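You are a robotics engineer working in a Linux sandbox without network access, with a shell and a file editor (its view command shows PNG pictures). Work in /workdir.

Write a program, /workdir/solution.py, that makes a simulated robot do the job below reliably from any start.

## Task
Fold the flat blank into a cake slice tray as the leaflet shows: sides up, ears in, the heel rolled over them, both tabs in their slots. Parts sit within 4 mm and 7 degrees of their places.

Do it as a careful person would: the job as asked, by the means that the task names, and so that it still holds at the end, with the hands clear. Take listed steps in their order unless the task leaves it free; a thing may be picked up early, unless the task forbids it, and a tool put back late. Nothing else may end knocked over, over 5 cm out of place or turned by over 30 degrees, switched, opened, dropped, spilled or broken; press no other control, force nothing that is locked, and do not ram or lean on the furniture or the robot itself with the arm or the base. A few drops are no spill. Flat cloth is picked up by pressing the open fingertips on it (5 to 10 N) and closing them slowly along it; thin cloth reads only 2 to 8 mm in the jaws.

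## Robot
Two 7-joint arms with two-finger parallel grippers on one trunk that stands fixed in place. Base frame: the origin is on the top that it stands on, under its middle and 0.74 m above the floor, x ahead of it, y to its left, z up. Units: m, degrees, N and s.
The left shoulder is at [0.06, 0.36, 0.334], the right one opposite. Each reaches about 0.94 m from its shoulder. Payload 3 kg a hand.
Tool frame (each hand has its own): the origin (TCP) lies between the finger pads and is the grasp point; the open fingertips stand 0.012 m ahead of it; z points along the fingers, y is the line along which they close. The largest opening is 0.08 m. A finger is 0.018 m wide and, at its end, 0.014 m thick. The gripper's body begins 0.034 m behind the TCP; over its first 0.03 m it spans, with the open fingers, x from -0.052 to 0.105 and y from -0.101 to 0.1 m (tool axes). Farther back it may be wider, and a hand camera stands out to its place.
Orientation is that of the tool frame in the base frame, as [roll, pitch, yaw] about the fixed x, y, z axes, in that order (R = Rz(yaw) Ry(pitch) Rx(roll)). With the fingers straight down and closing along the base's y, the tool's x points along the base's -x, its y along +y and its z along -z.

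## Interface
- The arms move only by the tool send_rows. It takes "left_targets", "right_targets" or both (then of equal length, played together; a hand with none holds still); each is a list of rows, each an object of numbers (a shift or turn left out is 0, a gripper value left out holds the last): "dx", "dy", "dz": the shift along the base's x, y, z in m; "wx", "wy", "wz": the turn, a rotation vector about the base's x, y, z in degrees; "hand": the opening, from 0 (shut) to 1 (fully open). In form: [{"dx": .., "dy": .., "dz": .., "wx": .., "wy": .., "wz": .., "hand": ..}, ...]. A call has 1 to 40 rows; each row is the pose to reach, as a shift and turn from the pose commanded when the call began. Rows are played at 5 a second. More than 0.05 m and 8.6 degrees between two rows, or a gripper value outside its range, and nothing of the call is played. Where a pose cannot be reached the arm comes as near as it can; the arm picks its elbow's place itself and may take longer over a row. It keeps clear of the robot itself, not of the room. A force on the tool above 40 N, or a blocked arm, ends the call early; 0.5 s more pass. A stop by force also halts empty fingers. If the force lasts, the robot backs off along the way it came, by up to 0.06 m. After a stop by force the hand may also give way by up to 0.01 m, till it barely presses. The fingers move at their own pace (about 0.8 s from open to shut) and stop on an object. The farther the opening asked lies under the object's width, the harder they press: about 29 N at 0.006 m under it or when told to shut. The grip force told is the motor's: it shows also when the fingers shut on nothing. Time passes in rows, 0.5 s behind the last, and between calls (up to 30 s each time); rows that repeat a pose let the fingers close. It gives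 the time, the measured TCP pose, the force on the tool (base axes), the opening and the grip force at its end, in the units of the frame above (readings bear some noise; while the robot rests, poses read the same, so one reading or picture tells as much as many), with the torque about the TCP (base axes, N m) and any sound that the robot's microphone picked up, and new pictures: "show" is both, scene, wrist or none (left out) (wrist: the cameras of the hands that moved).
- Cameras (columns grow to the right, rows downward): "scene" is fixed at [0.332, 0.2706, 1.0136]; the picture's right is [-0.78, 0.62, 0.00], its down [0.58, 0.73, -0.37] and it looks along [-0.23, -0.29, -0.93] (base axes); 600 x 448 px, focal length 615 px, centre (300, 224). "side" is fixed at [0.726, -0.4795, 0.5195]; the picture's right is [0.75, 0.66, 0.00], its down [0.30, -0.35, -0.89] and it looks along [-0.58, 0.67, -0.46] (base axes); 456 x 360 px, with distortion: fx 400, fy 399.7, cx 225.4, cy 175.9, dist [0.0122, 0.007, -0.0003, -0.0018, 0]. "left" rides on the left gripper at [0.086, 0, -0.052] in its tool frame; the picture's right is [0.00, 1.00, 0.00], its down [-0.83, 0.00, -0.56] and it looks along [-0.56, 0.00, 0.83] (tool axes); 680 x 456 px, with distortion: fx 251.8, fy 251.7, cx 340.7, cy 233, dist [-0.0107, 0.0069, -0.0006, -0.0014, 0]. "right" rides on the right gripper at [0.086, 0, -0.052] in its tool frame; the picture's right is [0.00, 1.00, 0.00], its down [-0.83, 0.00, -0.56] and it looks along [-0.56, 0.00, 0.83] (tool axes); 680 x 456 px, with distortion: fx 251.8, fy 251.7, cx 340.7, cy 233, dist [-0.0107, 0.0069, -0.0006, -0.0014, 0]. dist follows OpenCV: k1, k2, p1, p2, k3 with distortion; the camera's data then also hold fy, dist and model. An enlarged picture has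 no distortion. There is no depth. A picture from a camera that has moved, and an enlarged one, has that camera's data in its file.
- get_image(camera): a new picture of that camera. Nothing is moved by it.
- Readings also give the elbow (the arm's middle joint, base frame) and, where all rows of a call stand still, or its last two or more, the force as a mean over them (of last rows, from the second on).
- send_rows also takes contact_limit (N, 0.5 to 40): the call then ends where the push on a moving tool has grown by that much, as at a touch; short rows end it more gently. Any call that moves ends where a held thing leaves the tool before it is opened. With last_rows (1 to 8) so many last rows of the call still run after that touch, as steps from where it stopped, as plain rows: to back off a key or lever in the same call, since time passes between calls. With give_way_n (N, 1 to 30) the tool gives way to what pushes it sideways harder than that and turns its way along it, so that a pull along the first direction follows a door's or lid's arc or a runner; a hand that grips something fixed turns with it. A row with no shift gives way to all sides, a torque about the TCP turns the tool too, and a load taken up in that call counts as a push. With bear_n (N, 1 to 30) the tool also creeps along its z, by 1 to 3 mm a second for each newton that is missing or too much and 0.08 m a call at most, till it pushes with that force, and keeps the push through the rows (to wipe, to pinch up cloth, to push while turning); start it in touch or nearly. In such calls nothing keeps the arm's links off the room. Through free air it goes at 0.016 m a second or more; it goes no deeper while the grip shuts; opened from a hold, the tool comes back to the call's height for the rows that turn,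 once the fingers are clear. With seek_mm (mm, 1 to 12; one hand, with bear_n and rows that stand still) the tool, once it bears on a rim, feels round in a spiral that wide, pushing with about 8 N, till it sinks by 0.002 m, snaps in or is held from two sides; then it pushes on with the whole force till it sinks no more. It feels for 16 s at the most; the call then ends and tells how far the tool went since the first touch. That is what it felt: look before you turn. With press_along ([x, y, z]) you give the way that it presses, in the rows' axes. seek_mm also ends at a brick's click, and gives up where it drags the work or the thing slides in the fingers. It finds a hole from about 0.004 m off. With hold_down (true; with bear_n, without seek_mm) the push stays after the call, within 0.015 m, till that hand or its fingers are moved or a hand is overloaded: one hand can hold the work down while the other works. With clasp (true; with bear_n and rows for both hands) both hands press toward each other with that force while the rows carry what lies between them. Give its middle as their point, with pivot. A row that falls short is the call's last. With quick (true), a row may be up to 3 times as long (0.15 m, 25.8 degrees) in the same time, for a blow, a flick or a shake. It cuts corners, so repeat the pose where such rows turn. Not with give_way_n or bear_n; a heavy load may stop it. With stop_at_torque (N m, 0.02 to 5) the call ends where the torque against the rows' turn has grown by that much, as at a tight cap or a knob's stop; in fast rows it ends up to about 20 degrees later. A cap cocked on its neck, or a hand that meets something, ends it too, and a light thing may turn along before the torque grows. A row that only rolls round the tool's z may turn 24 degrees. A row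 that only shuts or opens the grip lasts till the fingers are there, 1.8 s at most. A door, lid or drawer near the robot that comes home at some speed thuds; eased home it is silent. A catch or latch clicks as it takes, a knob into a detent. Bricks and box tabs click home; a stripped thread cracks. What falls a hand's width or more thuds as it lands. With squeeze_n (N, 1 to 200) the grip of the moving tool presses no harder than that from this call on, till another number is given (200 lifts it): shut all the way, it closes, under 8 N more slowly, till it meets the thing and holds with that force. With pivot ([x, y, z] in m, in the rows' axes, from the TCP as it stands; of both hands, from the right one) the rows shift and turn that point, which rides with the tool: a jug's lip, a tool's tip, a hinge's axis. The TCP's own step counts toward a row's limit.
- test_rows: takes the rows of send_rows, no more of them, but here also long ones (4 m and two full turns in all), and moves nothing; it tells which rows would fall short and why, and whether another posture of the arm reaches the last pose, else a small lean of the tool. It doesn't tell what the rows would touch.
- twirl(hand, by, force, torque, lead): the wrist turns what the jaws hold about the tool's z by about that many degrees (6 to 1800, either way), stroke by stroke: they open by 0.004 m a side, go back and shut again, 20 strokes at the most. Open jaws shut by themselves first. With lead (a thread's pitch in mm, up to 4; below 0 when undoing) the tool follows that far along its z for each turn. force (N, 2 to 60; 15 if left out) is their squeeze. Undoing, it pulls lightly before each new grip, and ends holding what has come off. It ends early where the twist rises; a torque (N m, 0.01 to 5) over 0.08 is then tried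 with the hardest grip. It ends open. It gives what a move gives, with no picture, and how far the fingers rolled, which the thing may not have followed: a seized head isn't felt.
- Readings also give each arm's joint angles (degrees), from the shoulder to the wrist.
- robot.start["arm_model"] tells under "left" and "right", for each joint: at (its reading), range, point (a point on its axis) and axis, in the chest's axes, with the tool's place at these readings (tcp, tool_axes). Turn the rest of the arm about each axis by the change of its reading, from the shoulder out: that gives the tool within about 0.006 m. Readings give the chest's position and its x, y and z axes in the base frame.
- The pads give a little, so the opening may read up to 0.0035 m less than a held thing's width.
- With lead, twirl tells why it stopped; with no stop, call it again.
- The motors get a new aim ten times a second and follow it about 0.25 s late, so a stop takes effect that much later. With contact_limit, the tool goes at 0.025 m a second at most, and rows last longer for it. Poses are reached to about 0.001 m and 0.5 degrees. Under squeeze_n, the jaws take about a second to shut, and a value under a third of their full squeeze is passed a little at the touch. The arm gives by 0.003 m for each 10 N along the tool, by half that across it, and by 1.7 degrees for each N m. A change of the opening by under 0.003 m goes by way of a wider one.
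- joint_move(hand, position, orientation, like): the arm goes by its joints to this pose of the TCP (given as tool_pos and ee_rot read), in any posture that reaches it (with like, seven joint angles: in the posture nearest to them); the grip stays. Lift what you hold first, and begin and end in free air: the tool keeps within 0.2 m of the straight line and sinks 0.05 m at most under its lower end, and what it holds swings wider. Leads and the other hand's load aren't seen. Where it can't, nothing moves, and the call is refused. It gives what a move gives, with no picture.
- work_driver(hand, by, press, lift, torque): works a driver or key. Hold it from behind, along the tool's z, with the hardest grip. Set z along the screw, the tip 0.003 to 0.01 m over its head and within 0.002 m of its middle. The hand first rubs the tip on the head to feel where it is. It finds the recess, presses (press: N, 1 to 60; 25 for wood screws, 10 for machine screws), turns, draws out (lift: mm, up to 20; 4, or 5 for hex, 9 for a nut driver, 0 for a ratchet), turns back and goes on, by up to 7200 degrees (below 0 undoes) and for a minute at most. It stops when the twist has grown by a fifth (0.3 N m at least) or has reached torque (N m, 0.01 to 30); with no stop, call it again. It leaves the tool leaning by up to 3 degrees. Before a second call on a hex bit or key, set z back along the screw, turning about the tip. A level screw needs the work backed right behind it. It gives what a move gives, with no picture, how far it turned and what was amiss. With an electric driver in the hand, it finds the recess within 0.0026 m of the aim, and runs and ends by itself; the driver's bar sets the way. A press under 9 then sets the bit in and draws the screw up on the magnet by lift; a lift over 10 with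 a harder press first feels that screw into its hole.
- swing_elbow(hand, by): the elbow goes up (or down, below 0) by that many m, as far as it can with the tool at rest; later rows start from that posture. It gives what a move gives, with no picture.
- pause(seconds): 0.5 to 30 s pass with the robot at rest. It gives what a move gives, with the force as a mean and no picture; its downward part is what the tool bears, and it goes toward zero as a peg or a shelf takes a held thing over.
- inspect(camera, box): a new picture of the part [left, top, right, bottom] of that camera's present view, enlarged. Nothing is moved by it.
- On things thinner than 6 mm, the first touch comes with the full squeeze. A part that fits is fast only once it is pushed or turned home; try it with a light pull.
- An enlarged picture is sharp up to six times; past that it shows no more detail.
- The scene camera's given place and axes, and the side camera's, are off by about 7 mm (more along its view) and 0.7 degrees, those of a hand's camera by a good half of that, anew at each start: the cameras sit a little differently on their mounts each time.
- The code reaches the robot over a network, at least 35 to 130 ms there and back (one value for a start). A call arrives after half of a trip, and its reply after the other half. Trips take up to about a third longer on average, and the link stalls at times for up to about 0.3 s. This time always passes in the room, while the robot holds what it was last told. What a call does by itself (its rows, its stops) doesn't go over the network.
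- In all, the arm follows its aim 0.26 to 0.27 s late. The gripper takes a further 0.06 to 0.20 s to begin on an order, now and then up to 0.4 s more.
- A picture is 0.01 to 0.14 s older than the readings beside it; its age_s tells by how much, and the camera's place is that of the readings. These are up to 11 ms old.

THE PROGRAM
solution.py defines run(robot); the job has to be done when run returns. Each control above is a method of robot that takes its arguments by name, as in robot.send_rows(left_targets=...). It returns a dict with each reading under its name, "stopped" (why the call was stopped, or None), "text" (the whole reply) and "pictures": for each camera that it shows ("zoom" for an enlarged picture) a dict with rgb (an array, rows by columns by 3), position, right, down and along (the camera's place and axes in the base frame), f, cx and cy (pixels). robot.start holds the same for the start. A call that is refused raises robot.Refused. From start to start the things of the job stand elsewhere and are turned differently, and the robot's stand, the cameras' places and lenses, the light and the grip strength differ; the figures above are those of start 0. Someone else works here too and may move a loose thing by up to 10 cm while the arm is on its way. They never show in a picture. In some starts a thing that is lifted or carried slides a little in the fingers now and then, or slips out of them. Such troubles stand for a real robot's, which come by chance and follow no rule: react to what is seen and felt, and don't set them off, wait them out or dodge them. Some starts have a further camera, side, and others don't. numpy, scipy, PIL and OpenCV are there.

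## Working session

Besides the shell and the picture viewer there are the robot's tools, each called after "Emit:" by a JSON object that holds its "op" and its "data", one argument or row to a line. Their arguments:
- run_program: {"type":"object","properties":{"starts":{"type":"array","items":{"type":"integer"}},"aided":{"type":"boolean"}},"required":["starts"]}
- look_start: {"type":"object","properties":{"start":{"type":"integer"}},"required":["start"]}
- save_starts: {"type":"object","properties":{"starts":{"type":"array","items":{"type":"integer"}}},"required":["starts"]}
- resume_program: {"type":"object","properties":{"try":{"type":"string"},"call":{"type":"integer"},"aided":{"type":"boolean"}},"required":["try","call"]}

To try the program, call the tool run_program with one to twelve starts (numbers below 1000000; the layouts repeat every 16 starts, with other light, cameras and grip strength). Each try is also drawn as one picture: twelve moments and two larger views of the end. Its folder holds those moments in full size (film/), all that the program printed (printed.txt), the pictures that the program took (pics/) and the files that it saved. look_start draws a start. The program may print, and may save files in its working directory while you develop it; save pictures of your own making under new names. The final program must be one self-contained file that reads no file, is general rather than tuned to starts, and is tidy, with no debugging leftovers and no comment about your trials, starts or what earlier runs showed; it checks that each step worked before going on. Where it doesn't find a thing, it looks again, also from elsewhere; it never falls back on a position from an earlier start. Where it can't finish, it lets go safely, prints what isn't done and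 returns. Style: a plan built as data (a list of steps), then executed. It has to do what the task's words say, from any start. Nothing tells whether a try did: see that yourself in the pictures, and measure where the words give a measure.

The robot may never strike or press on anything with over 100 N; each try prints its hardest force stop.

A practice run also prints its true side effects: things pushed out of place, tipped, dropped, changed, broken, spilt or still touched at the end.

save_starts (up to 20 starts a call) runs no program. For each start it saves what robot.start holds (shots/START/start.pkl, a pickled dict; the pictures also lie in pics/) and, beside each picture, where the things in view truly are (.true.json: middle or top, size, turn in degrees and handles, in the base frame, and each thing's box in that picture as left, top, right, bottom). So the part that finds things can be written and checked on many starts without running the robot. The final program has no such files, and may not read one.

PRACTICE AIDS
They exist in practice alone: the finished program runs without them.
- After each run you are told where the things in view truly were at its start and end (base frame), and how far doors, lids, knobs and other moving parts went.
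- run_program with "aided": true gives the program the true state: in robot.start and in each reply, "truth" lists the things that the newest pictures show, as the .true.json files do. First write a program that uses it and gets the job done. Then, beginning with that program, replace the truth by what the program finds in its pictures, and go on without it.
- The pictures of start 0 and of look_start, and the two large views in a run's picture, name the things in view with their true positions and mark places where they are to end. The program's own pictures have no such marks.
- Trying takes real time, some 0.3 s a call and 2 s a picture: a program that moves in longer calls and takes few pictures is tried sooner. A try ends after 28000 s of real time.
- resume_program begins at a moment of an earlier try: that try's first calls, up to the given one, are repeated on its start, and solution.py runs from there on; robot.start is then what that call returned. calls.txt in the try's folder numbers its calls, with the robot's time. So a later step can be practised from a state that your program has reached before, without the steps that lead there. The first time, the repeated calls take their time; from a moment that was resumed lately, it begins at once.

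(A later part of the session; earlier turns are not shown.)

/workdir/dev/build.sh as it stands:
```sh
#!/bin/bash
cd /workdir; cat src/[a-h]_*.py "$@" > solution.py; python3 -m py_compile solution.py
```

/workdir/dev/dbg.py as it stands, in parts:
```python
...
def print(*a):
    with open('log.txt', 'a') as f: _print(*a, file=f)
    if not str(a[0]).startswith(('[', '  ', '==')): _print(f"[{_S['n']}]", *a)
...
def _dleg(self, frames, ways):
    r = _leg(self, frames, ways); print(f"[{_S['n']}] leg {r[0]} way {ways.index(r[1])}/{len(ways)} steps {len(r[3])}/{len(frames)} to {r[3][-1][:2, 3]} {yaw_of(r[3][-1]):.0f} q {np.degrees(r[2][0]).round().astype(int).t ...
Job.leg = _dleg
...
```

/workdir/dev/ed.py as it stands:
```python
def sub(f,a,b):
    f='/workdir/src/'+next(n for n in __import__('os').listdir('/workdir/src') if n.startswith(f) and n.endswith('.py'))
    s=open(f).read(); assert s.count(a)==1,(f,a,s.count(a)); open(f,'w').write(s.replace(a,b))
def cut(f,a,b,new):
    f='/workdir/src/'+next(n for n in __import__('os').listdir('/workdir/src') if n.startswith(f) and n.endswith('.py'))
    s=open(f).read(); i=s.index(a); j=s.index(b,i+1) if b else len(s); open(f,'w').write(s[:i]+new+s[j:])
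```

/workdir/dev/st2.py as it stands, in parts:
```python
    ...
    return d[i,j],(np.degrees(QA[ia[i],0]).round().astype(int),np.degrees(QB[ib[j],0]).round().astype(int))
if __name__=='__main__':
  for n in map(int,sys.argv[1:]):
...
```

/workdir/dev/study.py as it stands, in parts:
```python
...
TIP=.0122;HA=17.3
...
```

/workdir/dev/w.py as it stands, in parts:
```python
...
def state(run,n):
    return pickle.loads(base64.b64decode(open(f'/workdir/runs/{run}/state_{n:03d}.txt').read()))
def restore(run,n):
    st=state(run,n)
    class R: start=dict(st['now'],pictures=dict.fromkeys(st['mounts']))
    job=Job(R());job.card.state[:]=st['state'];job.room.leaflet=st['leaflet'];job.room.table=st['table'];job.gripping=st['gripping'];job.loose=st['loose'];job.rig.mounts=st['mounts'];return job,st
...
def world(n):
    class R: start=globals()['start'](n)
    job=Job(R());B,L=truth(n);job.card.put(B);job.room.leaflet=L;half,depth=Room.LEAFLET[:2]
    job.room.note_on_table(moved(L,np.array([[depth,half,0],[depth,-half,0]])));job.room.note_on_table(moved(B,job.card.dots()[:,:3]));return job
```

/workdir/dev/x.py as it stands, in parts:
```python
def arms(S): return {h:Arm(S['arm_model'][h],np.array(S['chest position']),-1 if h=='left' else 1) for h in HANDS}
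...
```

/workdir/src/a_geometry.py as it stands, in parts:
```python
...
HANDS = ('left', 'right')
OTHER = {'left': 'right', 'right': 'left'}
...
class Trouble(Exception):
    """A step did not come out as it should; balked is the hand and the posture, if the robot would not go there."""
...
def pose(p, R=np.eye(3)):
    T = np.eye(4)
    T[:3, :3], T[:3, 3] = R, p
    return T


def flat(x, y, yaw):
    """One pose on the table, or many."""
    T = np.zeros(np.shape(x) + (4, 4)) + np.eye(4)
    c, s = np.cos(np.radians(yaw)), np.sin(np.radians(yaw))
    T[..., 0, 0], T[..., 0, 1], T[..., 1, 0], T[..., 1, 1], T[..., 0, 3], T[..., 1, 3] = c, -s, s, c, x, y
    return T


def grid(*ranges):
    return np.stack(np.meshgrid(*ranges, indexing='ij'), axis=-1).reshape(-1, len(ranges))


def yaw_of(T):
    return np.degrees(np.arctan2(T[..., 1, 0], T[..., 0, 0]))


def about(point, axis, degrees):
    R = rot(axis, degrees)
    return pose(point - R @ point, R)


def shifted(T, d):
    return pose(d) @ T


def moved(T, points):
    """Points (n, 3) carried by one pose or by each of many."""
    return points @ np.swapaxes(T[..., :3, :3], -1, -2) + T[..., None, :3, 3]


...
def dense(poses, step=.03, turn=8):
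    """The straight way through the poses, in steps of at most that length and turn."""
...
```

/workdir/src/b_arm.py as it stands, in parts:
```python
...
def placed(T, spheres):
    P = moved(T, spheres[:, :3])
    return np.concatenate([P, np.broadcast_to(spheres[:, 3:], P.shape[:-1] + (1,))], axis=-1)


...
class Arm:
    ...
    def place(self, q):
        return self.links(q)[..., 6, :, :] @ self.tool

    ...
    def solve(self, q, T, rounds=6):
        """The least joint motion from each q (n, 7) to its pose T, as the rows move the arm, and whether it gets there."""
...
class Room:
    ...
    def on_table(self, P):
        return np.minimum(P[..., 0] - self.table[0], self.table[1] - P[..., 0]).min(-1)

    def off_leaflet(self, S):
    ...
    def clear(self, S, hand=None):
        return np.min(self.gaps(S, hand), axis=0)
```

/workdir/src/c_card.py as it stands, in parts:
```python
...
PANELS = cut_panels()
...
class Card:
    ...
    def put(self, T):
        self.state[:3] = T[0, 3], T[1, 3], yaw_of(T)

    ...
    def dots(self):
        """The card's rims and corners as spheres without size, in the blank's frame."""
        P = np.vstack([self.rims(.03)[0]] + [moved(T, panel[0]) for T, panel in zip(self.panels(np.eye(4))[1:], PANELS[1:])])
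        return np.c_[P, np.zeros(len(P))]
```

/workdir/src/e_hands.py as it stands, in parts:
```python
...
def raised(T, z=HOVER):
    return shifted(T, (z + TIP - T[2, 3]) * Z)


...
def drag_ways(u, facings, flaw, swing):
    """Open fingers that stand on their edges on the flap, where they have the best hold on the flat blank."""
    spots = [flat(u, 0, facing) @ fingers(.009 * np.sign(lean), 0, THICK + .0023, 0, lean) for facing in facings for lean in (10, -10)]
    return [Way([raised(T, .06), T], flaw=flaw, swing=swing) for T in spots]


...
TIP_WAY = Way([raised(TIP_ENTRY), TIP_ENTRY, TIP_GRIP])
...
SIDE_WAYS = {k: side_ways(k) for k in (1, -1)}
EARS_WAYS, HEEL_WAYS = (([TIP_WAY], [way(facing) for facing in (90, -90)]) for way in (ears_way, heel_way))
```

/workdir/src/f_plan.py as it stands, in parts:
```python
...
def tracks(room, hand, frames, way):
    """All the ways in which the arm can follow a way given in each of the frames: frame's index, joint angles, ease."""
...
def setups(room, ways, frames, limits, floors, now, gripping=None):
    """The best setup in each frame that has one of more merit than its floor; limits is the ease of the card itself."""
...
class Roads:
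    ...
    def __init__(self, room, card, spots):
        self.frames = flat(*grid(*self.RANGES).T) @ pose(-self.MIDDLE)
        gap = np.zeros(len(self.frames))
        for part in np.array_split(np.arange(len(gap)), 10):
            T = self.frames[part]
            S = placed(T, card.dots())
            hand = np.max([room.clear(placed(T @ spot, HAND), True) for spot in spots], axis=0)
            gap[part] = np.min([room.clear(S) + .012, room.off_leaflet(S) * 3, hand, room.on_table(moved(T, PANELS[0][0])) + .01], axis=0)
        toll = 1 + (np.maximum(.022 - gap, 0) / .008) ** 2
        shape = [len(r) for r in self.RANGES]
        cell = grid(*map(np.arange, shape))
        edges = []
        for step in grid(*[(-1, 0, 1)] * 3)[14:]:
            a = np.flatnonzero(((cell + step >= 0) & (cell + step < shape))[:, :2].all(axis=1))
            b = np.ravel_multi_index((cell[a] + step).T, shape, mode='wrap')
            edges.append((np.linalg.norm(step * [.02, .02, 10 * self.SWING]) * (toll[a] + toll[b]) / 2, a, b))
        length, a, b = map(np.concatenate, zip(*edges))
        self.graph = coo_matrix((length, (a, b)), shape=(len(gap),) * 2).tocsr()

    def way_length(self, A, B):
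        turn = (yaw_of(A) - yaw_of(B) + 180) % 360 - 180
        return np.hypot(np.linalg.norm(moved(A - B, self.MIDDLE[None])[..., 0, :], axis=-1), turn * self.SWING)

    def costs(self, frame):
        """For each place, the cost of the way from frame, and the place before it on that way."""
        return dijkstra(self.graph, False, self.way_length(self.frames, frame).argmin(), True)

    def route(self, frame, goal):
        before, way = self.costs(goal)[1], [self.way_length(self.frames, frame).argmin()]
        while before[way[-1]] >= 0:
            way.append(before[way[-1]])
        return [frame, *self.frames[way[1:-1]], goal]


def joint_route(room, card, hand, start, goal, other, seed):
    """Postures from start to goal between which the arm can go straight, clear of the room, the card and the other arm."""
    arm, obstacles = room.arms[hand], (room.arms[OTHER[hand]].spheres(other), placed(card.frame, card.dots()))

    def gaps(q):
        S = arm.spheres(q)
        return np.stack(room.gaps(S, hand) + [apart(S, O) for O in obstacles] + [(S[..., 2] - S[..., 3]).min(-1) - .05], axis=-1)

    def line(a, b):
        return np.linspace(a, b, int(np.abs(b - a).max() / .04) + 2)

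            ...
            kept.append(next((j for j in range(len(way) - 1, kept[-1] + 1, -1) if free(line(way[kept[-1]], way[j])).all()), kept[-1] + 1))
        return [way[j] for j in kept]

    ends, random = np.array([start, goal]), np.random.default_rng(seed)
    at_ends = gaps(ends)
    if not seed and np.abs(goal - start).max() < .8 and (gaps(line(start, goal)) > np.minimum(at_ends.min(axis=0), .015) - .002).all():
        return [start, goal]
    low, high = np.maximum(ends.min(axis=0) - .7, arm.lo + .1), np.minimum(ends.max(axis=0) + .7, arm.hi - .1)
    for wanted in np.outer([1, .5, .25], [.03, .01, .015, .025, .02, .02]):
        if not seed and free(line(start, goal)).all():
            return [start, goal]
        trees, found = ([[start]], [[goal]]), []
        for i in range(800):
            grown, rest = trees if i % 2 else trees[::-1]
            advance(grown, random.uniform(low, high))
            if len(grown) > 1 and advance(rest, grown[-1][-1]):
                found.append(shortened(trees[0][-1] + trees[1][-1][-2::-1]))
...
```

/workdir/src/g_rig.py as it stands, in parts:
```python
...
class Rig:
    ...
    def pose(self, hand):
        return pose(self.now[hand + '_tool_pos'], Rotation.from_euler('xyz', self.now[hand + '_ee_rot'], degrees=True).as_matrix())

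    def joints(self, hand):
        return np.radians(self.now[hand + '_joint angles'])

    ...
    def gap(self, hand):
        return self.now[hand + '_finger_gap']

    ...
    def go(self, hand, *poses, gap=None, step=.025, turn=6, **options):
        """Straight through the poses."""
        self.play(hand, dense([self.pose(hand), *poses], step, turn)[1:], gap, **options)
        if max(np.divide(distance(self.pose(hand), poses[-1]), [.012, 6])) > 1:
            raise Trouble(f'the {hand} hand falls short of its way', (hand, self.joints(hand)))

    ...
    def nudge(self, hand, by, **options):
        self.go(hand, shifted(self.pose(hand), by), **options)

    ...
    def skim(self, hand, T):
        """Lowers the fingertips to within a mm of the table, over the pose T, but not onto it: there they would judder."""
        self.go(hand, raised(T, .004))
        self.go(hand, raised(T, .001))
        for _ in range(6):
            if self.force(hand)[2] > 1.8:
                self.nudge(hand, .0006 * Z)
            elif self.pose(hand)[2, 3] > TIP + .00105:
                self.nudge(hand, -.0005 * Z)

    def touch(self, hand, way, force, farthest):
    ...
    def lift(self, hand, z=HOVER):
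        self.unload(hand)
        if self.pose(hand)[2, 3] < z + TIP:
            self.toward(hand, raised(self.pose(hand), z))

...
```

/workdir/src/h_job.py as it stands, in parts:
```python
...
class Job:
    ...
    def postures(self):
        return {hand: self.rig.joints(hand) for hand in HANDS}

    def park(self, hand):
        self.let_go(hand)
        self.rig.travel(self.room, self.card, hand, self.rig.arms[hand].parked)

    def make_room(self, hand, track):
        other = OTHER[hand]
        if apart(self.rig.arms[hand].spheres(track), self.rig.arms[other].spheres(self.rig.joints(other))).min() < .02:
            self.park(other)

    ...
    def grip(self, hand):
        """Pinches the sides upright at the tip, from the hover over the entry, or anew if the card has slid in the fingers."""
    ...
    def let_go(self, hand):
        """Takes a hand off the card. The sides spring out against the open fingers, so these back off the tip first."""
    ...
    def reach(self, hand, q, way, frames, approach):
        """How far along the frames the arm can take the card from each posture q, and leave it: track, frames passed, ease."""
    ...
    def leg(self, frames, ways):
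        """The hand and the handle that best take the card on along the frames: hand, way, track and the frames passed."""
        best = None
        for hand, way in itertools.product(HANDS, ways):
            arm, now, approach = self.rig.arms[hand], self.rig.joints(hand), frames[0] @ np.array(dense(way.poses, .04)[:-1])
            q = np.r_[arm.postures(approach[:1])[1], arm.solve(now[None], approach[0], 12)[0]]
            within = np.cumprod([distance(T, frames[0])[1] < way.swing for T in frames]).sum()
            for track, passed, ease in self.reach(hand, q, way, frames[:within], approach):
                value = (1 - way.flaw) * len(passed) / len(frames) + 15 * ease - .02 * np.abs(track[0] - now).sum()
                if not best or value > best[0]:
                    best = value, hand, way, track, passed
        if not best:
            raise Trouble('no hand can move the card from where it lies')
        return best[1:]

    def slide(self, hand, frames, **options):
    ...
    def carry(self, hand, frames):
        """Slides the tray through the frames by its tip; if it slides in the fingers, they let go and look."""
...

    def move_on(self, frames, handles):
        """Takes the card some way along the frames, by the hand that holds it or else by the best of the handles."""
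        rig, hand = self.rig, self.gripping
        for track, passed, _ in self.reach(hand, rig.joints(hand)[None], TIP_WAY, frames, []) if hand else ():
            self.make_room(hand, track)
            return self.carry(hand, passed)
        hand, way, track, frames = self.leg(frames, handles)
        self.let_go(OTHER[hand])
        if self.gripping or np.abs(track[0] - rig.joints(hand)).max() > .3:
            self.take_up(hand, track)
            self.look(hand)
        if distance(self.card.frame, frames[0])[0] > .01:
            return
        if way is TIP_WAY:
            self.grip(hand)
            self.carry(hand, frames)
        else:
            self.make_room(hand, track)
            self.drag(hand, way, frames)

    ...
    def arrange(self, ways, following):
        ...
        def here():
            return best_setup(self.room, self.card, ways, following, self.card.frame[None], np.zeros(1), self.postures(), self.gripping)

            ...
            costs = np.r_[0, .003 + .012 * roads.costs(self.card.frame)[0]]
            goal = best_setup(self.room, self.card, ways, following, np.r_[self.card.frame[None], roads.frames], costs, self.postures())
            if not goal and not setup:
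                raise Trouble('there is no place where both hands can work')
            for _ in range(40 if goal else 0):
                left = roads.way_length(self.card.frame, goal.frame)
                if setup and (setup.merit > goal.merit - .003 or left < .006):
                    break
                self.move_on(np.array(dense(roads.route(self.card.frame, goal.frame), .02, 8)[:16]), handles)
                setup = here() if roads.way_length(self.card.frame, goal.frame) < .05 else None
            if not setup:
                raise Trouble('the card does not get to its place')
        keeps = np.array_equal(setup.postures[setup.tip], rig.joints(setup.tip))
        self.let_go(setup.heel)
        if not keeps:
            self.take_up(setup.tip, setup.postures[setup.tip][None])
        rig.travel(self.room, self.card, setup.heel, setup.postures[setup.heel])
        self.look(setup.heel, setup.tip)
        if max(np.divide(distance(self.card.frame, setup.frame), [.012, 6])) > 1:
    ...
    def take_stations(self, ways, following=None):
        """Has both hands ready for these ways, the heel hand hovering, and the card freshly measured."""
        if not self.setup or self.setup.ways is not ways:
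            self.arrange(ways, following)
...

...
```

View /workdir/shots/2/pics/000_scene.png

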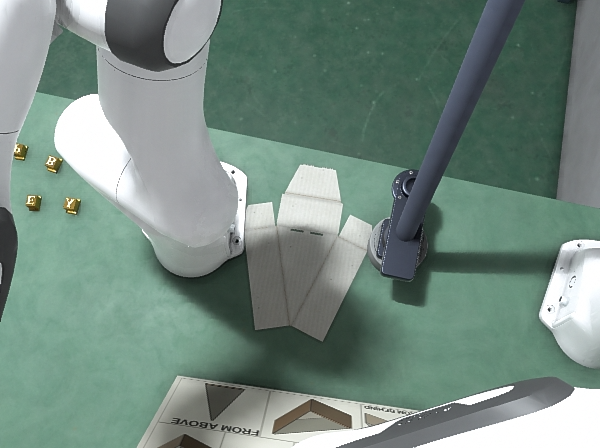

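```bash
cd /workdir; cat > /tmp/l2b.py <<'EOF'
exec(open('/workdir/dev/w.py').read())
job,st=restore('065_start2',26)
room=job.room
handles=job.handles()
extra=drag_ways(-.03,(0,180,90,-90,45,-45,135,-135),0,90)+drag_ways(-.055,(45,-45,135,-135,20,-20,160,-160),0,90)
t=time.time()
xs=np.arange(-.02,.13,.015);ys=np.arange(-.18,-.10,.01)
for yaw in (-10,3,15,30):
    F=flat(*grid(xs,ys,[yaw]).T)
    cg=room.clear(placed(F,job.card.dots()))
    print('yaw',yaw,'  rows y',ys,'cols x',xs)
    out={}
    for hand in HANDS:
        best=np.zeros(len(F));wi=np.full(len(F),-1)
        for i,way in enumerate(handles):
            o,tr,e=tracks(room,hand,F,way.poses)
            for a,b in zip(o,e):
                if b>best[a]: best[a]=b;wi[a]=i
        out[hand]=best,wi
    S=setups(room,SIDE_WAYS[1],F,np.full(len(F),.02),np.full(len(F),-1.),job.postures())
    for j in range(len(ys)):
        print(f'{ys[j]:.2f}',' '.join(f"{cg[i]*1000:3.0f}|L{out['left'][0][i]*1000:2.0f}:{out['left'][1][i]:<2d}R{out['right'][0][i]*1000:2.0f}:{out['right'][1][i]:<2d}S{S[i].ease*1000 if i in S else 0:2.0f}".replace(':-1','   ') for i in range(j,len(F),len(ys))))
print(time.time()-t)
EOF
python3 /tmp/l2b.py
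```

```text
yaw -10   rows y [-0.18 -0.17 -0.16 -0.15 -0.14 -0.13 -0.12 -0.11] cols x [-0.02  -0.005  0.01   0.025  0.04   0.055  0.07   0.085  0.1    0.115]
-0.18 -17|L 0   R16:2 S 0 -17|L 0:4 R14:2 S 0 -18|L 5:4 R 9:2 S 0 -18|L11:4 R 5:5 S 0 -18|L11:4 R 7:5 S 0 -18|L 2:4 R12:5 S 0 -18|L11:5 R13:5 S 0 -16|L20:5 R13:5 S 0 -17|L20:5 R 9:5 S 0 -30|L20:5 R 9:5 S 0
-0.17  -9|L 4:9 R17:2 S 0  -9|L 0   R16:2 S 0  -9|L 0   R14:2 S 0  -9|L 5:4 R 6:2 S 0  -9|L12:4 R 3:5 S 0  -9|L10:4 R 5:5 S 0  -9|L 9:5 R 9:5 S 0  -8|L16:5 R11:5 S 0 -18|L19:5 R11:5 S 0 -31|L20:5 R11:5 S 0
-0.16  -7|L 0   R16:2 S 0  -7|L 3:9 R13:1 S 0  -7|L 0   R 8:2 S 0  -4|L 0   R 5:2 S 0  -0|L 5:1 R 5:2 S 0  -0|L10:4 R 0   S 0  -0|L11:4 R 1:5 S 0  -6|L 8:5 R 8:5 S 0 -19|L 9:5 R 9:5 S 0 -31|L13:5 R10:5 S 0
-0.15 -17|L 0   R 8:1 S 0 -17|L 2:9 R 5:1 S 0 -17|L 4:9 R 4:10S 0 -13|L 0   R 0   S 0  -4|L 0   R 0:4 S 0   7|L 3:4 R 1:4 S 0   7|L12:6 R 3:1 S 0  -6|L 9:6 R 4:0 S 0 -19|L 9:4 R 7:4 S 0 -32|L 9:4 R11:4 S 0
-0.14 -26|L 0   R 7:6 S 0 -26|L 0   R 5:6 S 0 -27|L 0   R 3:6 S 0 -21|L 0   R 0   S 0 -10|L 3:9 R 3:10S 0   2|L 3:6 R 3:11S 0   6|L14:6 R 2:8 S 0  -7|L18:6 R 1:8 S 0 -20|L15:6 R 1:11S 0 -33|L12:6 R 6:2 S 0
-0.13 -34|L 0   R 9:6 S 0 -34|L 0   R 8:6 S 0 -35|L 0   R 6:6 S 0 -28|L 0   R 4:6 S 0 -15|L 0   R 3:6 S 0  -1|L 7:6 R 0   S 0   5|L18:6 R 2:7 S 0  -8|L20:6 R 9:10S 0 -21|L20:6 R11:10S 0 -34|L20:6 R13:10S 0
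-0.12 -38|L 0   R12:6 S 0 -38|L 0   R 9:6 S 3 -41|L 0   R 9:6 S 1 -31|L 0   R 7:6 S 0 -18|L 0   R 6:6 S 0  -7|L 7:6 R 5:6 S 0   4|L 9:6 R 4:6 S 0  -9|L14:6 R 4:6 S 0 -22|L20:7 R15:10S 0 -35|L20:6 R20:10S 0
-0.11 -35|L 0   R 6:7 S 0 -35|L 0   R 4:7 S 0 -38|L 0   R 2:7 S 2 -34|L 0   R 2:7 S 0 -24|L 0   R 3:7 S 0 -11|L 0   R 4:7 S 0  -1|L 0:6 R 4:7 S 0 -10|L 9:7 R 6:6 S 0 -23|L19:7 R10:10S 0 -36|L20:7 R18:10S 0
yaw 3   rows y [-0.18 -0.17 -0.16 -0.15 -0.14 -0.13 -0.12 -0.11] cols x [-0.02  -0.005  0.01   0.025  0.04   0.055  0.07   0.085  0.1    0.115]
-0.18 -21|L 5:4 R11:2 S 0 -21|L12:4 R 0   S 0 -21|L16:4 R 1:5 S 0 -21|L 8:4 R 4:5 S 0 -21|L 0   R 7:5 S 0 -20|L 3:5 R 9:5 S 0 -18|L12:5 R 8:5 S 0 -15|L11:5 R 8:5 S 0 -11|L 8:5 R 7:5 S 0 -24|L 7:5 R 7:5 S 0
-0.17 -12|L 1:4 R16:2 S 0 -12|L 4:4 R 6:2 S 0 -12|L 9:4 R 2:5 S 0 -12|L14:4 R 4:5 S 8 -12|L 4:4 R 5:5 S 0 -11|L 0   R12:5 S 0  -9|L 9:5 R12:5 S 0  -7|L18:5 R 9:5 S 0 -12|L18:5 R 8:5 S 0 -25|L17:5 R 8:5 S 0
-0.16  -4|L 0   R18:1 S 0  -4|L 0   R14:2 S 1  -7|L 3:4 R 4:2 S 3  -7|L10:4 R 2:5 S 0  -4|L12:4 R 2:5 S 0  -3|L 3:4 R 6:5 S 0  -1|L 6:5 R 6:5 S 0   0|L 9:5 R 9:5 S 0 -13|L14:5 R12:5 S 0 -26|L20:5 R12:5 S 0
-0.15 -13|L 0   R12:1 S 1 -12|L 0:9 R15:1 S 0 -17|L 0   R12:1 S 2 -16|L 4:4 R 4:1 S 1 -12|L 9:4 R 3:4 S 0  -7|L11:4 R 4:4 S 0   2|L 5:4 R 5:4 S 0  -1|L 0:5 R 7:4 S 0 -14|L 6:5 R 8:4 S 0 -27|L11:5 R10:5 S 0
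-0.14 -23|L 0   R 4:6 S 0 -21|L 0   R 6:2 S 0 -26|L 0   R 7:2 S 0 -25|L 0   R 3:4 S 0 -22|L 1:4 R 5:4 S 0 -15|L 8:4 R 6:4 S 0  -5|L11:4 R 7:4 S 0  -2|L 9:4 R 7:4 S 0 -15|L 6:4 R10:4 S 0 -27|L 6:9 R 9:4 S 0
-0.13 -31|L 0   R 7:6 S 0 -30|L 0   R 5:6 S 0 -35|L 0   R 3:6 S 1 -32|L 0   R 3:7 S 0 -30|L 0   R 3:7 S 0 -22|L 2:7 R 1:7 S 0 -10|L10:6 R 1:7 S 0  -2|L10:6 R 1:4 S 0 -15|L 8:9 R 8:10S 0 -28|L16:9 R16:10S 0
-0.12 -38|L 0   R10:6 S 1 -36|L 0   R 8:6 S 1 -40|L 0   R 6:6 S 0 -36|L 0   R 4:6 S 4 -38|L 0   R 3:7 S 0 -27|L 2:6 R 3:7 S 0 -13|L13:6 R 3:7 S 0  -3|L19:6 R 4:7 S 0 -16|L17:6 R 5:7 S 0 -29|L17:6 R12:10S 0
-0.11 -39|L 0   R12:6 S 0 -37|L 0   R10:6 S 2 -37|L 0   R 9:6 S 2 -36|L 0   R 7:6 S 4 -39|L 0   R 6:6 S 0 -27|L 6:6 R 5:6 S 0 -14|L10:6 R 4:7 S 0  -4|L14:7 R 4:7 S 0 -17|L19:6 R 5:7 S 0 -30|L20:6 R 9:7 S 0
yaw 15   rows y [-0.18 -0.17 -0.16 -0.15 -0.14 -0.13 -0.12 -0.11] cols x [-0.02  -0.005  0.01   0.025  0.04   0.055  0.07   0.085  0.1    0.115]
-0.18 -20|L13:4 R 8:5 S 8 -20|L16:4 R10:5 S 5 -20|L 6:4 R 9:5 S 0 -20|L 0   R 9:5 S 0 -20|L 1:5 R 8:5 S 0 -18|L 6:5 R 6:5 S 0 -13|L 2:5 R 2:5 S 0  -6|L 0   R 0   S 0 -16|L 0   R 0   S 0 -29|L 0   R 0   S 0
-0.17 -12|L 8:4 R 3:5 S12 -12|L14:4 R 1:5 S10 -12|L12:4 R 2:4 S 7 -12|L 1:4 R 3:4 S 1 -12|L 0   R 4:5 S 0 -10|L 3:5 R 8:5 S 0  -5|L11:5 R 7:5 S 0  -3|L 8:5 R 6:5 S 0 -16|L 6:5 R 6:5 S 0 -29|L 6:5 R 6:5 S 0
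-0.16  -3|L 3:4 R 7:2 S 9  -4|L 7:4 R 3:4 S10  -4|L12:4 R 3:4 S 7  -3|L 7:4 R 4:4 S 2  -3|L 0   R 5:4 S 5  -1|L 0   R 9:5 S 0   3|L 8:5 R 8:5 S 0  -4|L18:5 R 8:5 S 0 -17|L16:5 R 7:5 S 0 -30|L16:5 R 7:5 S 0
-0.15 -11|L 0   R13:1 S 5 -13|L 0:4 R 6:2 S 0 -14|L 6:4 R 5:4 S 1 -11|L14:4 R 5:4 S 1 -12|L 6:4 R 6:4 S 0  -9|L 0   R 7:4 S 0  -1|L 6:5 R11:5 S 0  -5|L11:5 R11:5 S 0 -18|L13:5 R10:5 S 0 -31|L18:5 R 9:5 S 0
-0.14 -19|L 0   R13:1 S 1 -23|L 0   R14:1 S 0 -24|L 1:4 R 7:4 S 0 -19|L 7:4 R 8:4 S 0 -22|L12:4 R 7:4 S 1 -17|L 7:4 R 8:4 S 0 -11|L 3:5 R 9:4 S 0  -6|L 3:9 R 6:4 S 0 -19|L 8:9 R 8:10S 0 -32|L14:9 R14:10S 0
-0.13 -27|L 0   R 8:4 S 0 -32|L 0   R10:4 S 0 -33|L 0   R 9:4 S 0 -27|L 0   R 9:4 S 3 -31|L 5:4 R 8:4 S 4 -25|L12:4 R 9:4 S 0 -20|L10:4 R10:4 S 0 -11|L 6:4 R10:4 S 0 -20|L 4:4 R10:4 S 0 -33|L11:9 R11:10S 0
-0.12 -32|L 0   R 7:6 S 0 -39|L 0   R 5:6 S 0 -40|L 0   R 4:7 S 6 -32|L 0   R 9:7 S 7 -39|L 0   R 6:4 S 6 -31|L 6:4 R 6:4 S 0 -28|L 7:6 R 6:4 S 0 -17|L 8:6 R 6:4 S 0 -20|L 7:6 R 6:4 S 0 -33|L 8:6 R 6:4 S 0
-0.11 -32|L 0   R 9:6 S 1 -40|L 0   R 7:6 S 3 -40|L 0   R 5:6 S 6 -33|L 0   R 4:7 S 9 -40|L 0   R 4:7 S 6 -39|L 2:7 R 6:7 S 0 -33|L10:6 R 8:7 S 0 -20|L18:6 R 8:7 S 0 -21|L17:6 R 8:7 S 0 -34|L18:6 R 9:7 S 0
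yaw 30   rows y [-0.18 -0.17 -0.16 -0.15 -0.14 -0.13 -0.12 -0.11] cols x [-0.02  -0.005  0.01   0.025  0.04   0.055  0.07   0.085  0.1    0.115]
-0.18 -16|L14:4 R 3:4 S 0 -16|L 1:4 R 9:5 S 0 -16|L 0   R 8:5 S 0 -14|L 4:5 R 4:5 S 0  -9|L 0   R 0   S 0  -3|L 0   R 0   S 0   4|L 0   R 0   S 0  -3|L 0   R 0   S 0 -15|L 0   R 0   S 0 -28|L 0   R 0   S 0
-0.17  -7|L14:4 R 4:4 S 0  -7|L 6:4 R 7:5 S 0  -7|L 0   R 9:5 S 0  -6|L 1:5 R 7:5 S 2  -1|L 5:5 R 6:5 S 1   5|L 1:5 R 1:5 S 1  10|L 0   R 0   S 0  -3|L 0   R 0   S 0 -16|L 0   R 0   S 0 -29|L 5:9 R 5:9 S 0
-0.16 -11|L14:4 R 6:4 S 0  -8|L12:4 R 6:4 S 0  -5|L 1:4 R 6:5 S 0  -1|L 0   R 6:5 S 5   1|L 0   R 7:5 S 8   4|L 6:5 R 7:5 S10   9|L 7:5 R 6:5 S 9  -4|L 5:5 R 5:5 S 1 -17|L 5:5 R 5:5 S 0 -30|L13:9 R13:9 S 0
-0.15 -20|L 6:4 R 7:4 S 0 -17|L12:4 R 8:4 S 0 -14|L 7:4 R 8:4 S 0 -11|L 0   R 5:4 S 0  -8|L 0   R 1:5 S 0  -5|L 1:5 R 8:5 S12   2|L10:5 R 7:5 S11  -5|L15:5 R 7:5 S 0 -18|L15:5 R13:9 S 0 -31|L20:9 R14:10S 0
-0.14 -27|L 0   R11:9 S 0 -27|L 5:4 R 9:4 S 0 -22|L13:4 R 9:4 S 0 -21|L 5:4 R 7:4 S 0 -17|L 5:9 R 6:4 S 0 -14|L 7:9 R 7:10S 5  -8|L10:9 R10:10S11  -6|L17:5 R15:10S 0 -19|L20:5 R14:10S 0 -32|L20:5 R13:10S 0
-0.13 -32|L 0   R11:4 S 0 -35|L 0   R10:4 S 0 -29|L 6:4 R10:4 S 0 -30|L11:4 R10:4 S 2 -27|L 6:4 R 7:4 S 1 -22|L 0:4 R 7:4 S 1 -18|L 5:5 R10:5 S 6 -13|L15:5 R10:5 S 0 -19|L14:5 R13:8 S 0 -32|L16:5 R14:11S 0
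-0.12 -33|L 0   R12:4 S 0 -41|L 0   R12:4 S 0 -32|L 0   R12:2 S 1 -38|L 4:4 R12:4 S 5 -36|L11:4 R11:4 S 4 -28|L 9:4 R11:4 S 3 -27|L 6:4 R10:4 S 1 -21|L 6:1 R10:4 S 0 -20|L 8:1 R10:4 S 0 -33|L13:1 R13:2 S 0
-0.11 -31|L 0   R11:4 S 0 -38|L 0   R12:4 S 0 -33|L 0   R12:4 S 0 -41|L 0   R13:4 S 5 -41|L 5:4 R14:4 S 2 -32|L14:4 R12:4 S 4 -36|L15:4 R12:4 S 5 -27|L13:4 R12:4 S 0 -21|L14:6 R11:4 S 0 -34|L18:6 R13:4 S 0
9.964974403381348
```

```bash
cd /workdir; cat > /tmp/e1.py <<'EOF'
exec(open('/workdir/dev/ed.py').read())
cut('f','    def route(self, frame, goal):','\n\ndef joint_route','''    def routes(self, frame, goal):
        """The best way from frame toward goal, in steps; and then short ways in all directions, the most promising first."""
        (cost, before), off = self.costs(goal), self.way_length(self.frames, frame)
        way = [off.argmin()]
        while before[way[-1]] >= 0:
            way.append(before[way[-1]])
        yield np.array(dense([frame, *self.frames[way[1:-1]], goal], .02, 8)[:16])
        for i in sorted(np.flatnonzero((off > .012) & (off < .05)), key=lambda i: cost[i]):
            yield np.array(dense([frame, self.frames[i]], .02, 8))
''')
sub('f','''            gap[part] = np.min([room.clear(S) + .012, room.off_leaflet(S) * 3, hand, room.on_table(moved(T, PANELS[0][0])) + .01], axis=0)''',
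'''            leaflet, table = room.off_leaflet(S), room.on_table(moved(T, PANELS[0][0]))
            gap[part] = np.min([room.clear(S) + .012, leaflet * 3, leaflet + .002, hand, table + .01], axis=0)''')
sub('h','''        """The hand and the handle that best take the card on along the frames: hand, way, track and the frames passed."""''',
'''        """The hand and the handle that best take the card on along the frames: hand, way, track and the frames passed, or None."""''')
sub('h','''        if not best:
            raise Trouble('no hand can move the card from where it lies')
        return best[1:]
''','''        return best and best[1:]
''')
cut('h','    def move_on(self, frames, handles):','        self.let_go(OTHER[hand])','''    def move_on(self, routes, handles):
        """Takes the card some way along the first route that it can go, by the hand that holds it or else by the best handle."""
        rig = self.rig
        for frames in routes:
            hand = self.gripping
            for track, passed, _ in self.reach(hand, rig.joints(hand)[None], TIP_WAY, frames, []) if hand else ():
                self.make_room(hand, track)
                return self.carry(hand, passed)
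            leg = self.leg(frames, handles)
            if leg:
                break
        else:
            raise Trouble('no hand can move the card from where it lies')
        hand, way, track, frames = leg
''')
sub('h','''                self.move_on(np.array(dense(roads.route(self.card.frame, goal.frame), .02, 8)[:16]), handles)
                setup = here() if roads.way_length(self.card.frame, goal.frame) < .05 else None
''','''                self.move_on(roads.routes(self.card.frame, goal.frame), handles)
                setup = here()
''')
sub('h','.min() < .02:\n            self.park(other)','.min() < .035:\n            self.park(other)')
sub('f','[.03, .01, .015, .025, .02, .02]','[.03, .01, .015, .035, .02, .02]')
sub('g','''        self.go(hand, raised(T, .004))
        self.go(hand, raised(T, .001))
        for _ in range(6):
''','''        self.go(hand, raised(T, .007))
        self.go(hand, raised(T, .0025), step=.002, jolts=1)
        for _ in range(8):
''')
sub('g','''            elif self.pose(hand)[2, 3] > TIP + .00105:
                self.nudge(hand, -.0005 * Z)
''','''            elif self.pose(hand)[2, 3] > TIP + .00105:
                self.nudge(hand, -Z * max(.0005, self.pose(hand)[2, 3] - TIP - .0012), jolts=1)
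''')
EOF
python3 /tmp/e1.py; sed -i 's/r = _leg(self, frames, ways); print(/r = _leg(self, frames, ways)\n    if not r: print("  no leg"); return r\n    print(/' dev/dbg.py
grep -n "skim" -A12 runs/065_start1/log.txt | head -5; grep -n "STOP" runs/065_start*/log.txt | cut -c1-220 | head -40; cat dev/study.py | head -70
```

```text
runs/065_start1/log.txt:235:  [208] send l n4 p -75.3 0.9 138.2 F 0.3 0.9 0.5 g 14.2/0 STOP stopped in row 2 (right hand): the held thing left the tool; the commanded pose is now the measured one
runs/065_start1/log.txt:238:  [211] send l n1 p -143.3 11.0 0.2 F 0.3 -0.2 0.0 g 3.5/0 STOP stopped in row 1 (left hand): the force on the tool passed its limit at 40 N (the readings are from after the stop); the command
import os
os.environ['OMP_NUM_THREADS']=os.environ['OPENBLAS_NUM_THREADS']='1'
exec(open('/workdir/src/a_geometry.py').read());exec(open('/workdir/src/b_arm.py').read())
import pickle,time,json,sys
np.set_printoptions(precision=3,suppress=True,linewidth=200)
def start(n): return pickle.load(open(f'/workdir/shots/{n}/start.pkl','rb'))
BEHIND={0:(-.11,-.03,174,.36),8:(-.07,0.01,180,.41),10:(-.10,.05,176,.355),15:(-.065,.04,179,.36)}
REAR={2:-.155,5:-.105,14:-.12,9:-.08}
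def truth(n):
    th=json.load(open(f'/workdir/shots/{n}/pics/000_scene.true.json'))['things']
    t=th[0];B=flat(*t['centre'][:2],t['yaw']+90)@pose([-.0875,0,0])
    if n in BEHIND: x,y,a,e=BEHIND[n];return B,flat(x,y,a),(-.3,e)
    t=[t for t in th if t['name']=='leaflet'][0]
    return B,flat(*t['centre'][:2],t['yaw']+90)@pose([-.0965,0,0]),(REAR.get(n,-.055),.55)
def world(n):
    S=start(n);A={h:Arm(S['arm_model'][h],np.array(S['chest position']),h) for h in HANDS};B,L,tb=truth(n)
    r=Room(A);r.leaflet=L;r.table=list(tb);return A,r,B
TIP=.0122;HA=17.3
def hand(u,v,z,facing,roll=0):
    """facing: bearing of the camera side"""
    R=rot(Z,facing)@rot(X,180+roll);return pose(np.array([u,v,z])-R[:,2]*TIP,R)
def tracks(room,h,G,keys,need=.004,lim=3):
    arm=room.arms[h];T=G[:,None]@np.array(keys)[None]
    ok=np.flatnonzero(room.clear(placed(T,HAND)).min(1)>need)
    if not len(ok): return np.zeros(0,int),np.zeros((0,len(keys),7)),np.zeros(0)
    own,q=arm.postures(T[ok,0]);own=ok[own];Q=np.zeros((len(q),0,7));score=np.full(len(q),1.)
    for k in range(len(keys)):
        p,there=arm.solve(q,T[own,k]);m=arm.margin(p);good=there&(m>lim)&(np.abs(p-q).max(1)<1.2)
        own,q,Q,score,m=own[good],p[good],Q[good],score[good],m[good]
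        c=room.clear(arm.spheres(q),h) if len(q) else np.zeros(0);good=c>need
        score=np.minimum(score,np.minimum(c,m/600))
        own,q,Q,score=own[good],q[good],np.concatenate([Q,q[:,None]],1)[good],score[good]
    return own,Q,score
def best(own,score,n):
    b=np.zeros(n);np.maximum.at(b,own,score);return b
```

```bash
cd /workdir; sed -n 225,262p runs/065_start1/log.txt | cut -c1-330
```

```text
  [196] join l n0 p -78.0 -31.7 94.5 F -1.0 -0.0 -0.2 g 79.3/0 q [75, 5, -8, 152, 18, 29, 62] dq 2
  [197] join l n0 p -79.9 -0.3 140.5 F -0.3 -0.1 0.2 g 79.3/0 q [32, -4, 32, 154, 4, 29, 70] dq 2
[199] fit 0.2559 -0.0875 -81.2 moved [0.128 0.412] -0.3 folds [90 91 90 90 0 0 0] agree 0.78 81 stray 0.00 doubt 0.2 0.3 0.1 | err -1.0 0.4 -0.2 true [90 91 86 86 0 1 0]
  [200] send r n1 p 164.1 -0.3 15.6 F -0.4 0.2 -0.4 g 17.4/9
  [201] send r n5 p 164.1 -0.3 15.6 F -0.2 -0.1 0.6 g 44.2/0
  [202] send r n1 p 163.9 0.2 12.6 F -0.2 -0.1 -1.3 g 44.2/0
  [203] send r n1 p 164.0 0.2 10.7 F -0.2 0.5 0.3 g 44.2/1
  [204] send r n1 p 163.8 0.2 9.3 F -0.2 0.5 6.6 g 44.4/0
  [205] send r n1 p 163.8 0.1 9.2 F -0.4 0.4 16.7 g 44.4/1
[207] fit 0.2544 -0.0813 -80.9 moved [-6.336 -0.542] 0.3 folds [64 65 89 90 0 0 0] agree 0.69 83 stray 0.00 doubt 0.2 0.3 0.1 | err -1.2 0.4 0.1 true [65 65 86 86 0 1 0]
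  [208] send l n4 p -75.3 0.9 138.2 F 0.3 0.9 0.5 g 14.2/0 STOP stopped in row 2 (right hand): the held thing left the tool; the commanded pose is now the measured one
  [209] send l n4 p -144.3 11.1 75.1 F 0.5 0.4 -0.6 g 0.0/22
  [210] send l n3 p -142.2 11.9 5.9 F -1.0 0.5 1.0 g 0.0/22
  [211] send l n1 p -143.3 11.0 0.2 F 0.3 -0.2 0.0 g 3.5/0 STOP stopped in row 1 (left hand): the force on the tool passed its limit at 40 N (the readings are from after the stop); the commanded pose is now the measured one
raise the heel wall: the left hand stopped in row 1 (left hand): the force on the tool passed its limit at 40 N (the readings are from after the stop); the commanded pose is now the measured one
  [212] send l n6 p -142.0 11.8 138.4 F 0.5 0.3 -0.8 g 0.2/0
  [213] send r n5 p 169.5 -0.3 10.4 F 0.3 -0.6 -0.1 g 79.7/0
  [214] send r n1 p 168.9 0.2 19.2 F -0.2 0.6 -0.3 g 79.7/0
  [215] send r n2 p 203.5 0.3 19.6 F 0.0 -0.4 0.1 g 79.7/0
  [216] send r n3 p 204.1 -1.4 89.6 F -0.8 -0.1 -1.1 g 79.7/0
[218] leaflet [ 0.344 -0.003] 15 score 0.89
[220] fit 0.2546 -0.0835 -81.2 moved [ 2.141 -0.127] -0.3 folds [54 57 90 87 -1 -1 4] agree 1.12 104 stray 0.00 doubt 0.3 0.3 0.2 | err -1.1 0.2 -0.2 true [56 58 86 86 0 1 0]
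[220] fit 0.2546 -0.0836 -81.1 moved [ 2.263 -0.07 ] -0.2 folds [55 57 91 87 -1 1 2] agree 1.15 106 stray 0.00 doubt 0.3 0.3 0.2 | err -0.9 0.3 -0.1 true [56 58 86 86 0 1 0]
[220] fit 0.2546 -0.0837 -81.1 moved [ 2.366 -0.131] -0.2 folds [54 57 89 87 -1 4 -1] agree 1.14 104 stray 0.00 doubt 0.3 0.3 0.2 | err -0.8 0.2 -0.1 true [56 58 86 86 0 1 0]
[220] fit 0.2547 -0.0840 -81.2 moved [ 2.724 -0.053] -0.3 folds [55 57 91 87 -1 12 -9] agree 1.15 105 stray 0.00 doubt 0.2 0.3 0.2 | err -0.5 0.3 -0.2 true [56 58 86 86 0 1 0]
[220] fit 0.2546 -0.0836 -81.2 moved [ 2.287 -0.171] -0.3 folds [54 57 89 86 0 46 7] agree 0.80 77 stray 0.10 doubt 0.3 0.4 0.2 | err -0.9 0.1 -0.2 true [56 58 86 86 0 1 0]
[220] fit 0.2546 -0.0836 -81.1 moved [ 2.308 -0.142] -0.2 folds [55 57 89 86 0 42 8] agree 0.82 76 stray 0.10 doubt 0.3 0.4 0.2 | err -0.9 0.2 -0.1 true [56 58 86 86 0 1 0]
[220] fit 0.2536 -0.0854 -81.0 moved [ 3.922 -1.409] -0.2 folds [55 58 89 85 35 51 9] agree 0.61 57 stray 0.09 doubt 0.6 1.2 0.2 | err 0.7 -0.9 -0.0 true [56 58 86 86 0 1 0]
[220] fit 0.2542 -0.0841 -81.2 moved [ 2.738 -0.602] -0.3 folds [54 58 89 84 49 63 45] agree 0.61 59 stray 0.13 doubt 0.4 0.6 0.2 | err -0.5 -0.3 -0.2 true [56 58 86 86 0 1 0]
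[220] fit 0.2544 -0.0837 -81.2 moved [ 2.375 -0.347] -0.3 folds [ 54 57 89 86 100 90 90] agree 0.67 62 stray 0.06 doubt 0.4 0.4 0.2 | err -0.8 -0.0 -0.2 true [56 58 86 86 0 1 0]
== [220] raise the heel wall t 837
[220] setup heel of 1: ease 2 merit -8 [ 0.255 -0.083] -81 tip right -90 way 1 [[67, 9, -54, 155, -160, -21, 76], [30, -5, 34, 155, 5, 29, 68]] t 837
[220] setup heel of 30133: ease 4 merit -2 [ 0.255 -0.07 ] -80 tip right -90 way 1 [[71, 11, -56, 153, -156, -22, 73], [30, -7, 34, 157, 8, 29, 67]] t 871
[220] leg right way 0/9 steps 2/2 to [ 0.255 -0.07 ] -80 q [74, 11, -63, 155, -154, -22, 69]
  [221] send r n4 p 202.0 1.1 17.8 F -1.4 0.0 -0.1 g 79.7/0
  [222] send r n5 p 164.0 -0.9 20.9 F 0.4 -0.3 -0.9 g 79.7/0
  [223] send r n5 p 163.5 -1.1 20.4 F -0.6 0.3 1.4 g 17.3/9
  [224] send r n2 p 150.4 5.1 20.4 F -0.5 1.2 0.9 g 17.3/9
```

```bash
cd /workdir; cat > dev/sim.py <<'EOF'
exec(open('/workdir/dev/w.py').read())
rng=np.random.default_rng(int(os.environ.get('SEED',0)))
def fake(job):
    rig=job.rig
    def setq(h,q):
        rig.now[h+'_joint angles']=np.degrees(q);T=rig.arms[h].place(q)
        rig.now[h+'_tool_pos']=T[:3,3];rig.now[h+'_ee_rot']=Rotation.from_matrix(T[:3,:3]).as_euler('xyz',degrees=True)
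    def go(h,*poses,**k):
        q=rig.joints(h)[None]
        for T in dense([rig.pose(h),*poses],.02)[1:]: q=rig.arms[h].solve(q,T,10)[0]
        setq(h,q[0])
    def travel(room,card,h,q):
        rig.lift(h)
        if ROUTE: joint_route(room,card,h,rig.joints(h),q,rig.joints(OTHER[h]),0)
        setq(h,q)
    rig.go=go;rig.travel=travel;rig.unload=lambda h:None;rig.press=lambda *a:None;rig.jaws=lambda *a,**k:None;rig.gap=lambda h:.017
    job.look=lambda *a,**k:None
    drag=job.drag
    def d(hand,way,frames):
        A=job.card.frame;drag(hand,way,frames);B=job.card.frame
        turn=(yaw_of(B)-yaw_of(A)+180)%360-180;p=(B@way.poses[-1])[:3,3]
        job.card.put(about(p,Z,-turn*rng.uniform(.15,.4)+rng.normal())@shifted(B,np.r_[rng.normal(size=2)*.001,0]))
    job.drag=d
    leg=job.leg
    def l(frames,ways):
        r=leg(frames,ways)
        job.log.append('x' if not r else f"{r[0][0]}{ways.index(r[1])}:{len(r[3])}/{len(frames)}")
        return r
    job.leg=l;job.log=[]
    return go
ROUTE=int(os.environ.get('ROUTE',0))
def sim(n,upto=4):
    job=world(n);go=fake(job)
    job.card.state[:3]+=rng.normal(size=3)*[.001,.001,.5]
    for h in HANDS: job.park(h)
    for name,ways,foll,folds in (('L',SIDE_WAYS[1],SIDE_WAYS[-1],[57,0,0,0]),('R',SIDE_WAYS[-1],None,[57,57,0,0]),('ears',EARS_WAYS,HEEL_WAYS,[90,90,88,88]),('heel',HEEL_WAYS,None,[90]*4))[:upto]:
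        t=time.time();job.log=[]
        try: job.take_stations(ways,foll)
        except Trouble as e: print(n,name,'TROUBLE',e,job.card.state[:3],' '.join(job.log));return
        s=job.setup
        print(n,name,f'ease {s.ease*1000:.0f} merit {s.merit*1000:.0f}',job.card.state[:3],s.tip,s.facing,'|',' '.join(job.log),f't {time.time()-t:.0f}',flush=True)
        if name=='ears': job.grip(s.tip)
        job.card.folds[:4]=folds
if __name__=='__main__':
    for n in sys.argv[1:]: sim(int(n))
EOF
(python3 dev/sim.py 2 > /tmp/s2.txt 2>&1 & python3 dev/sim.py 14 > /tmp/s14.txt 2>&1; wait); cat /tmp/s2.txt /tmp/s14.txt
```

```text
2 L ease 8 merit -8 [ 0.043 -0.16  19.124] left 90 | x r1:2/4 r4:3/5 r4:2/3 t 17
2 R ease 20 merit 10 [   0.28     0.243 -128.066] right 90 | r4:7/16 l6:7/16 l1:9/16 l1:5/16 l5:7/16 r1:9/16 r5:11/11 r2:2/2 t 24
2 ears ease 10 merit -2 [ 0.181  0.158 50.867] left -90 | r2:9/16 r2:9/16 r1:10/16 l2:9/16 r3:11/12 r3:5/5 r3:2/2 r3:2/2 t 24
2 heel ease 4 merit -2 [ 0.174  0.185 30.   ] left -90 |  t 21
14 L ease 18 merit 8 [  0.275  -0.287 119.542] left -90 | l11:15/16 l3:11/11 l11:3/3 t 26
14 R ease 15 merit 8 [  0.275  -0.287 119.542] left -90 |  t 0
14 ears ease 11 merit -1 [  0.181  -0.157 -49.994] right 90 | l0:13/16 x x l2:5/16 l6:7/16 l6:8/13 l5:9/10 l1:4/4 l0:2/2 t 24
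14 heel ease 4 merit -2 [  0.205  -0.134 -60.001] right 90 |  t 23
```

```bash
cd /workdir; dev/build.sh dev/dbg.py dev/twice.py; cat dev/twice.py
```

```text
ATTEMPTS = 2
```

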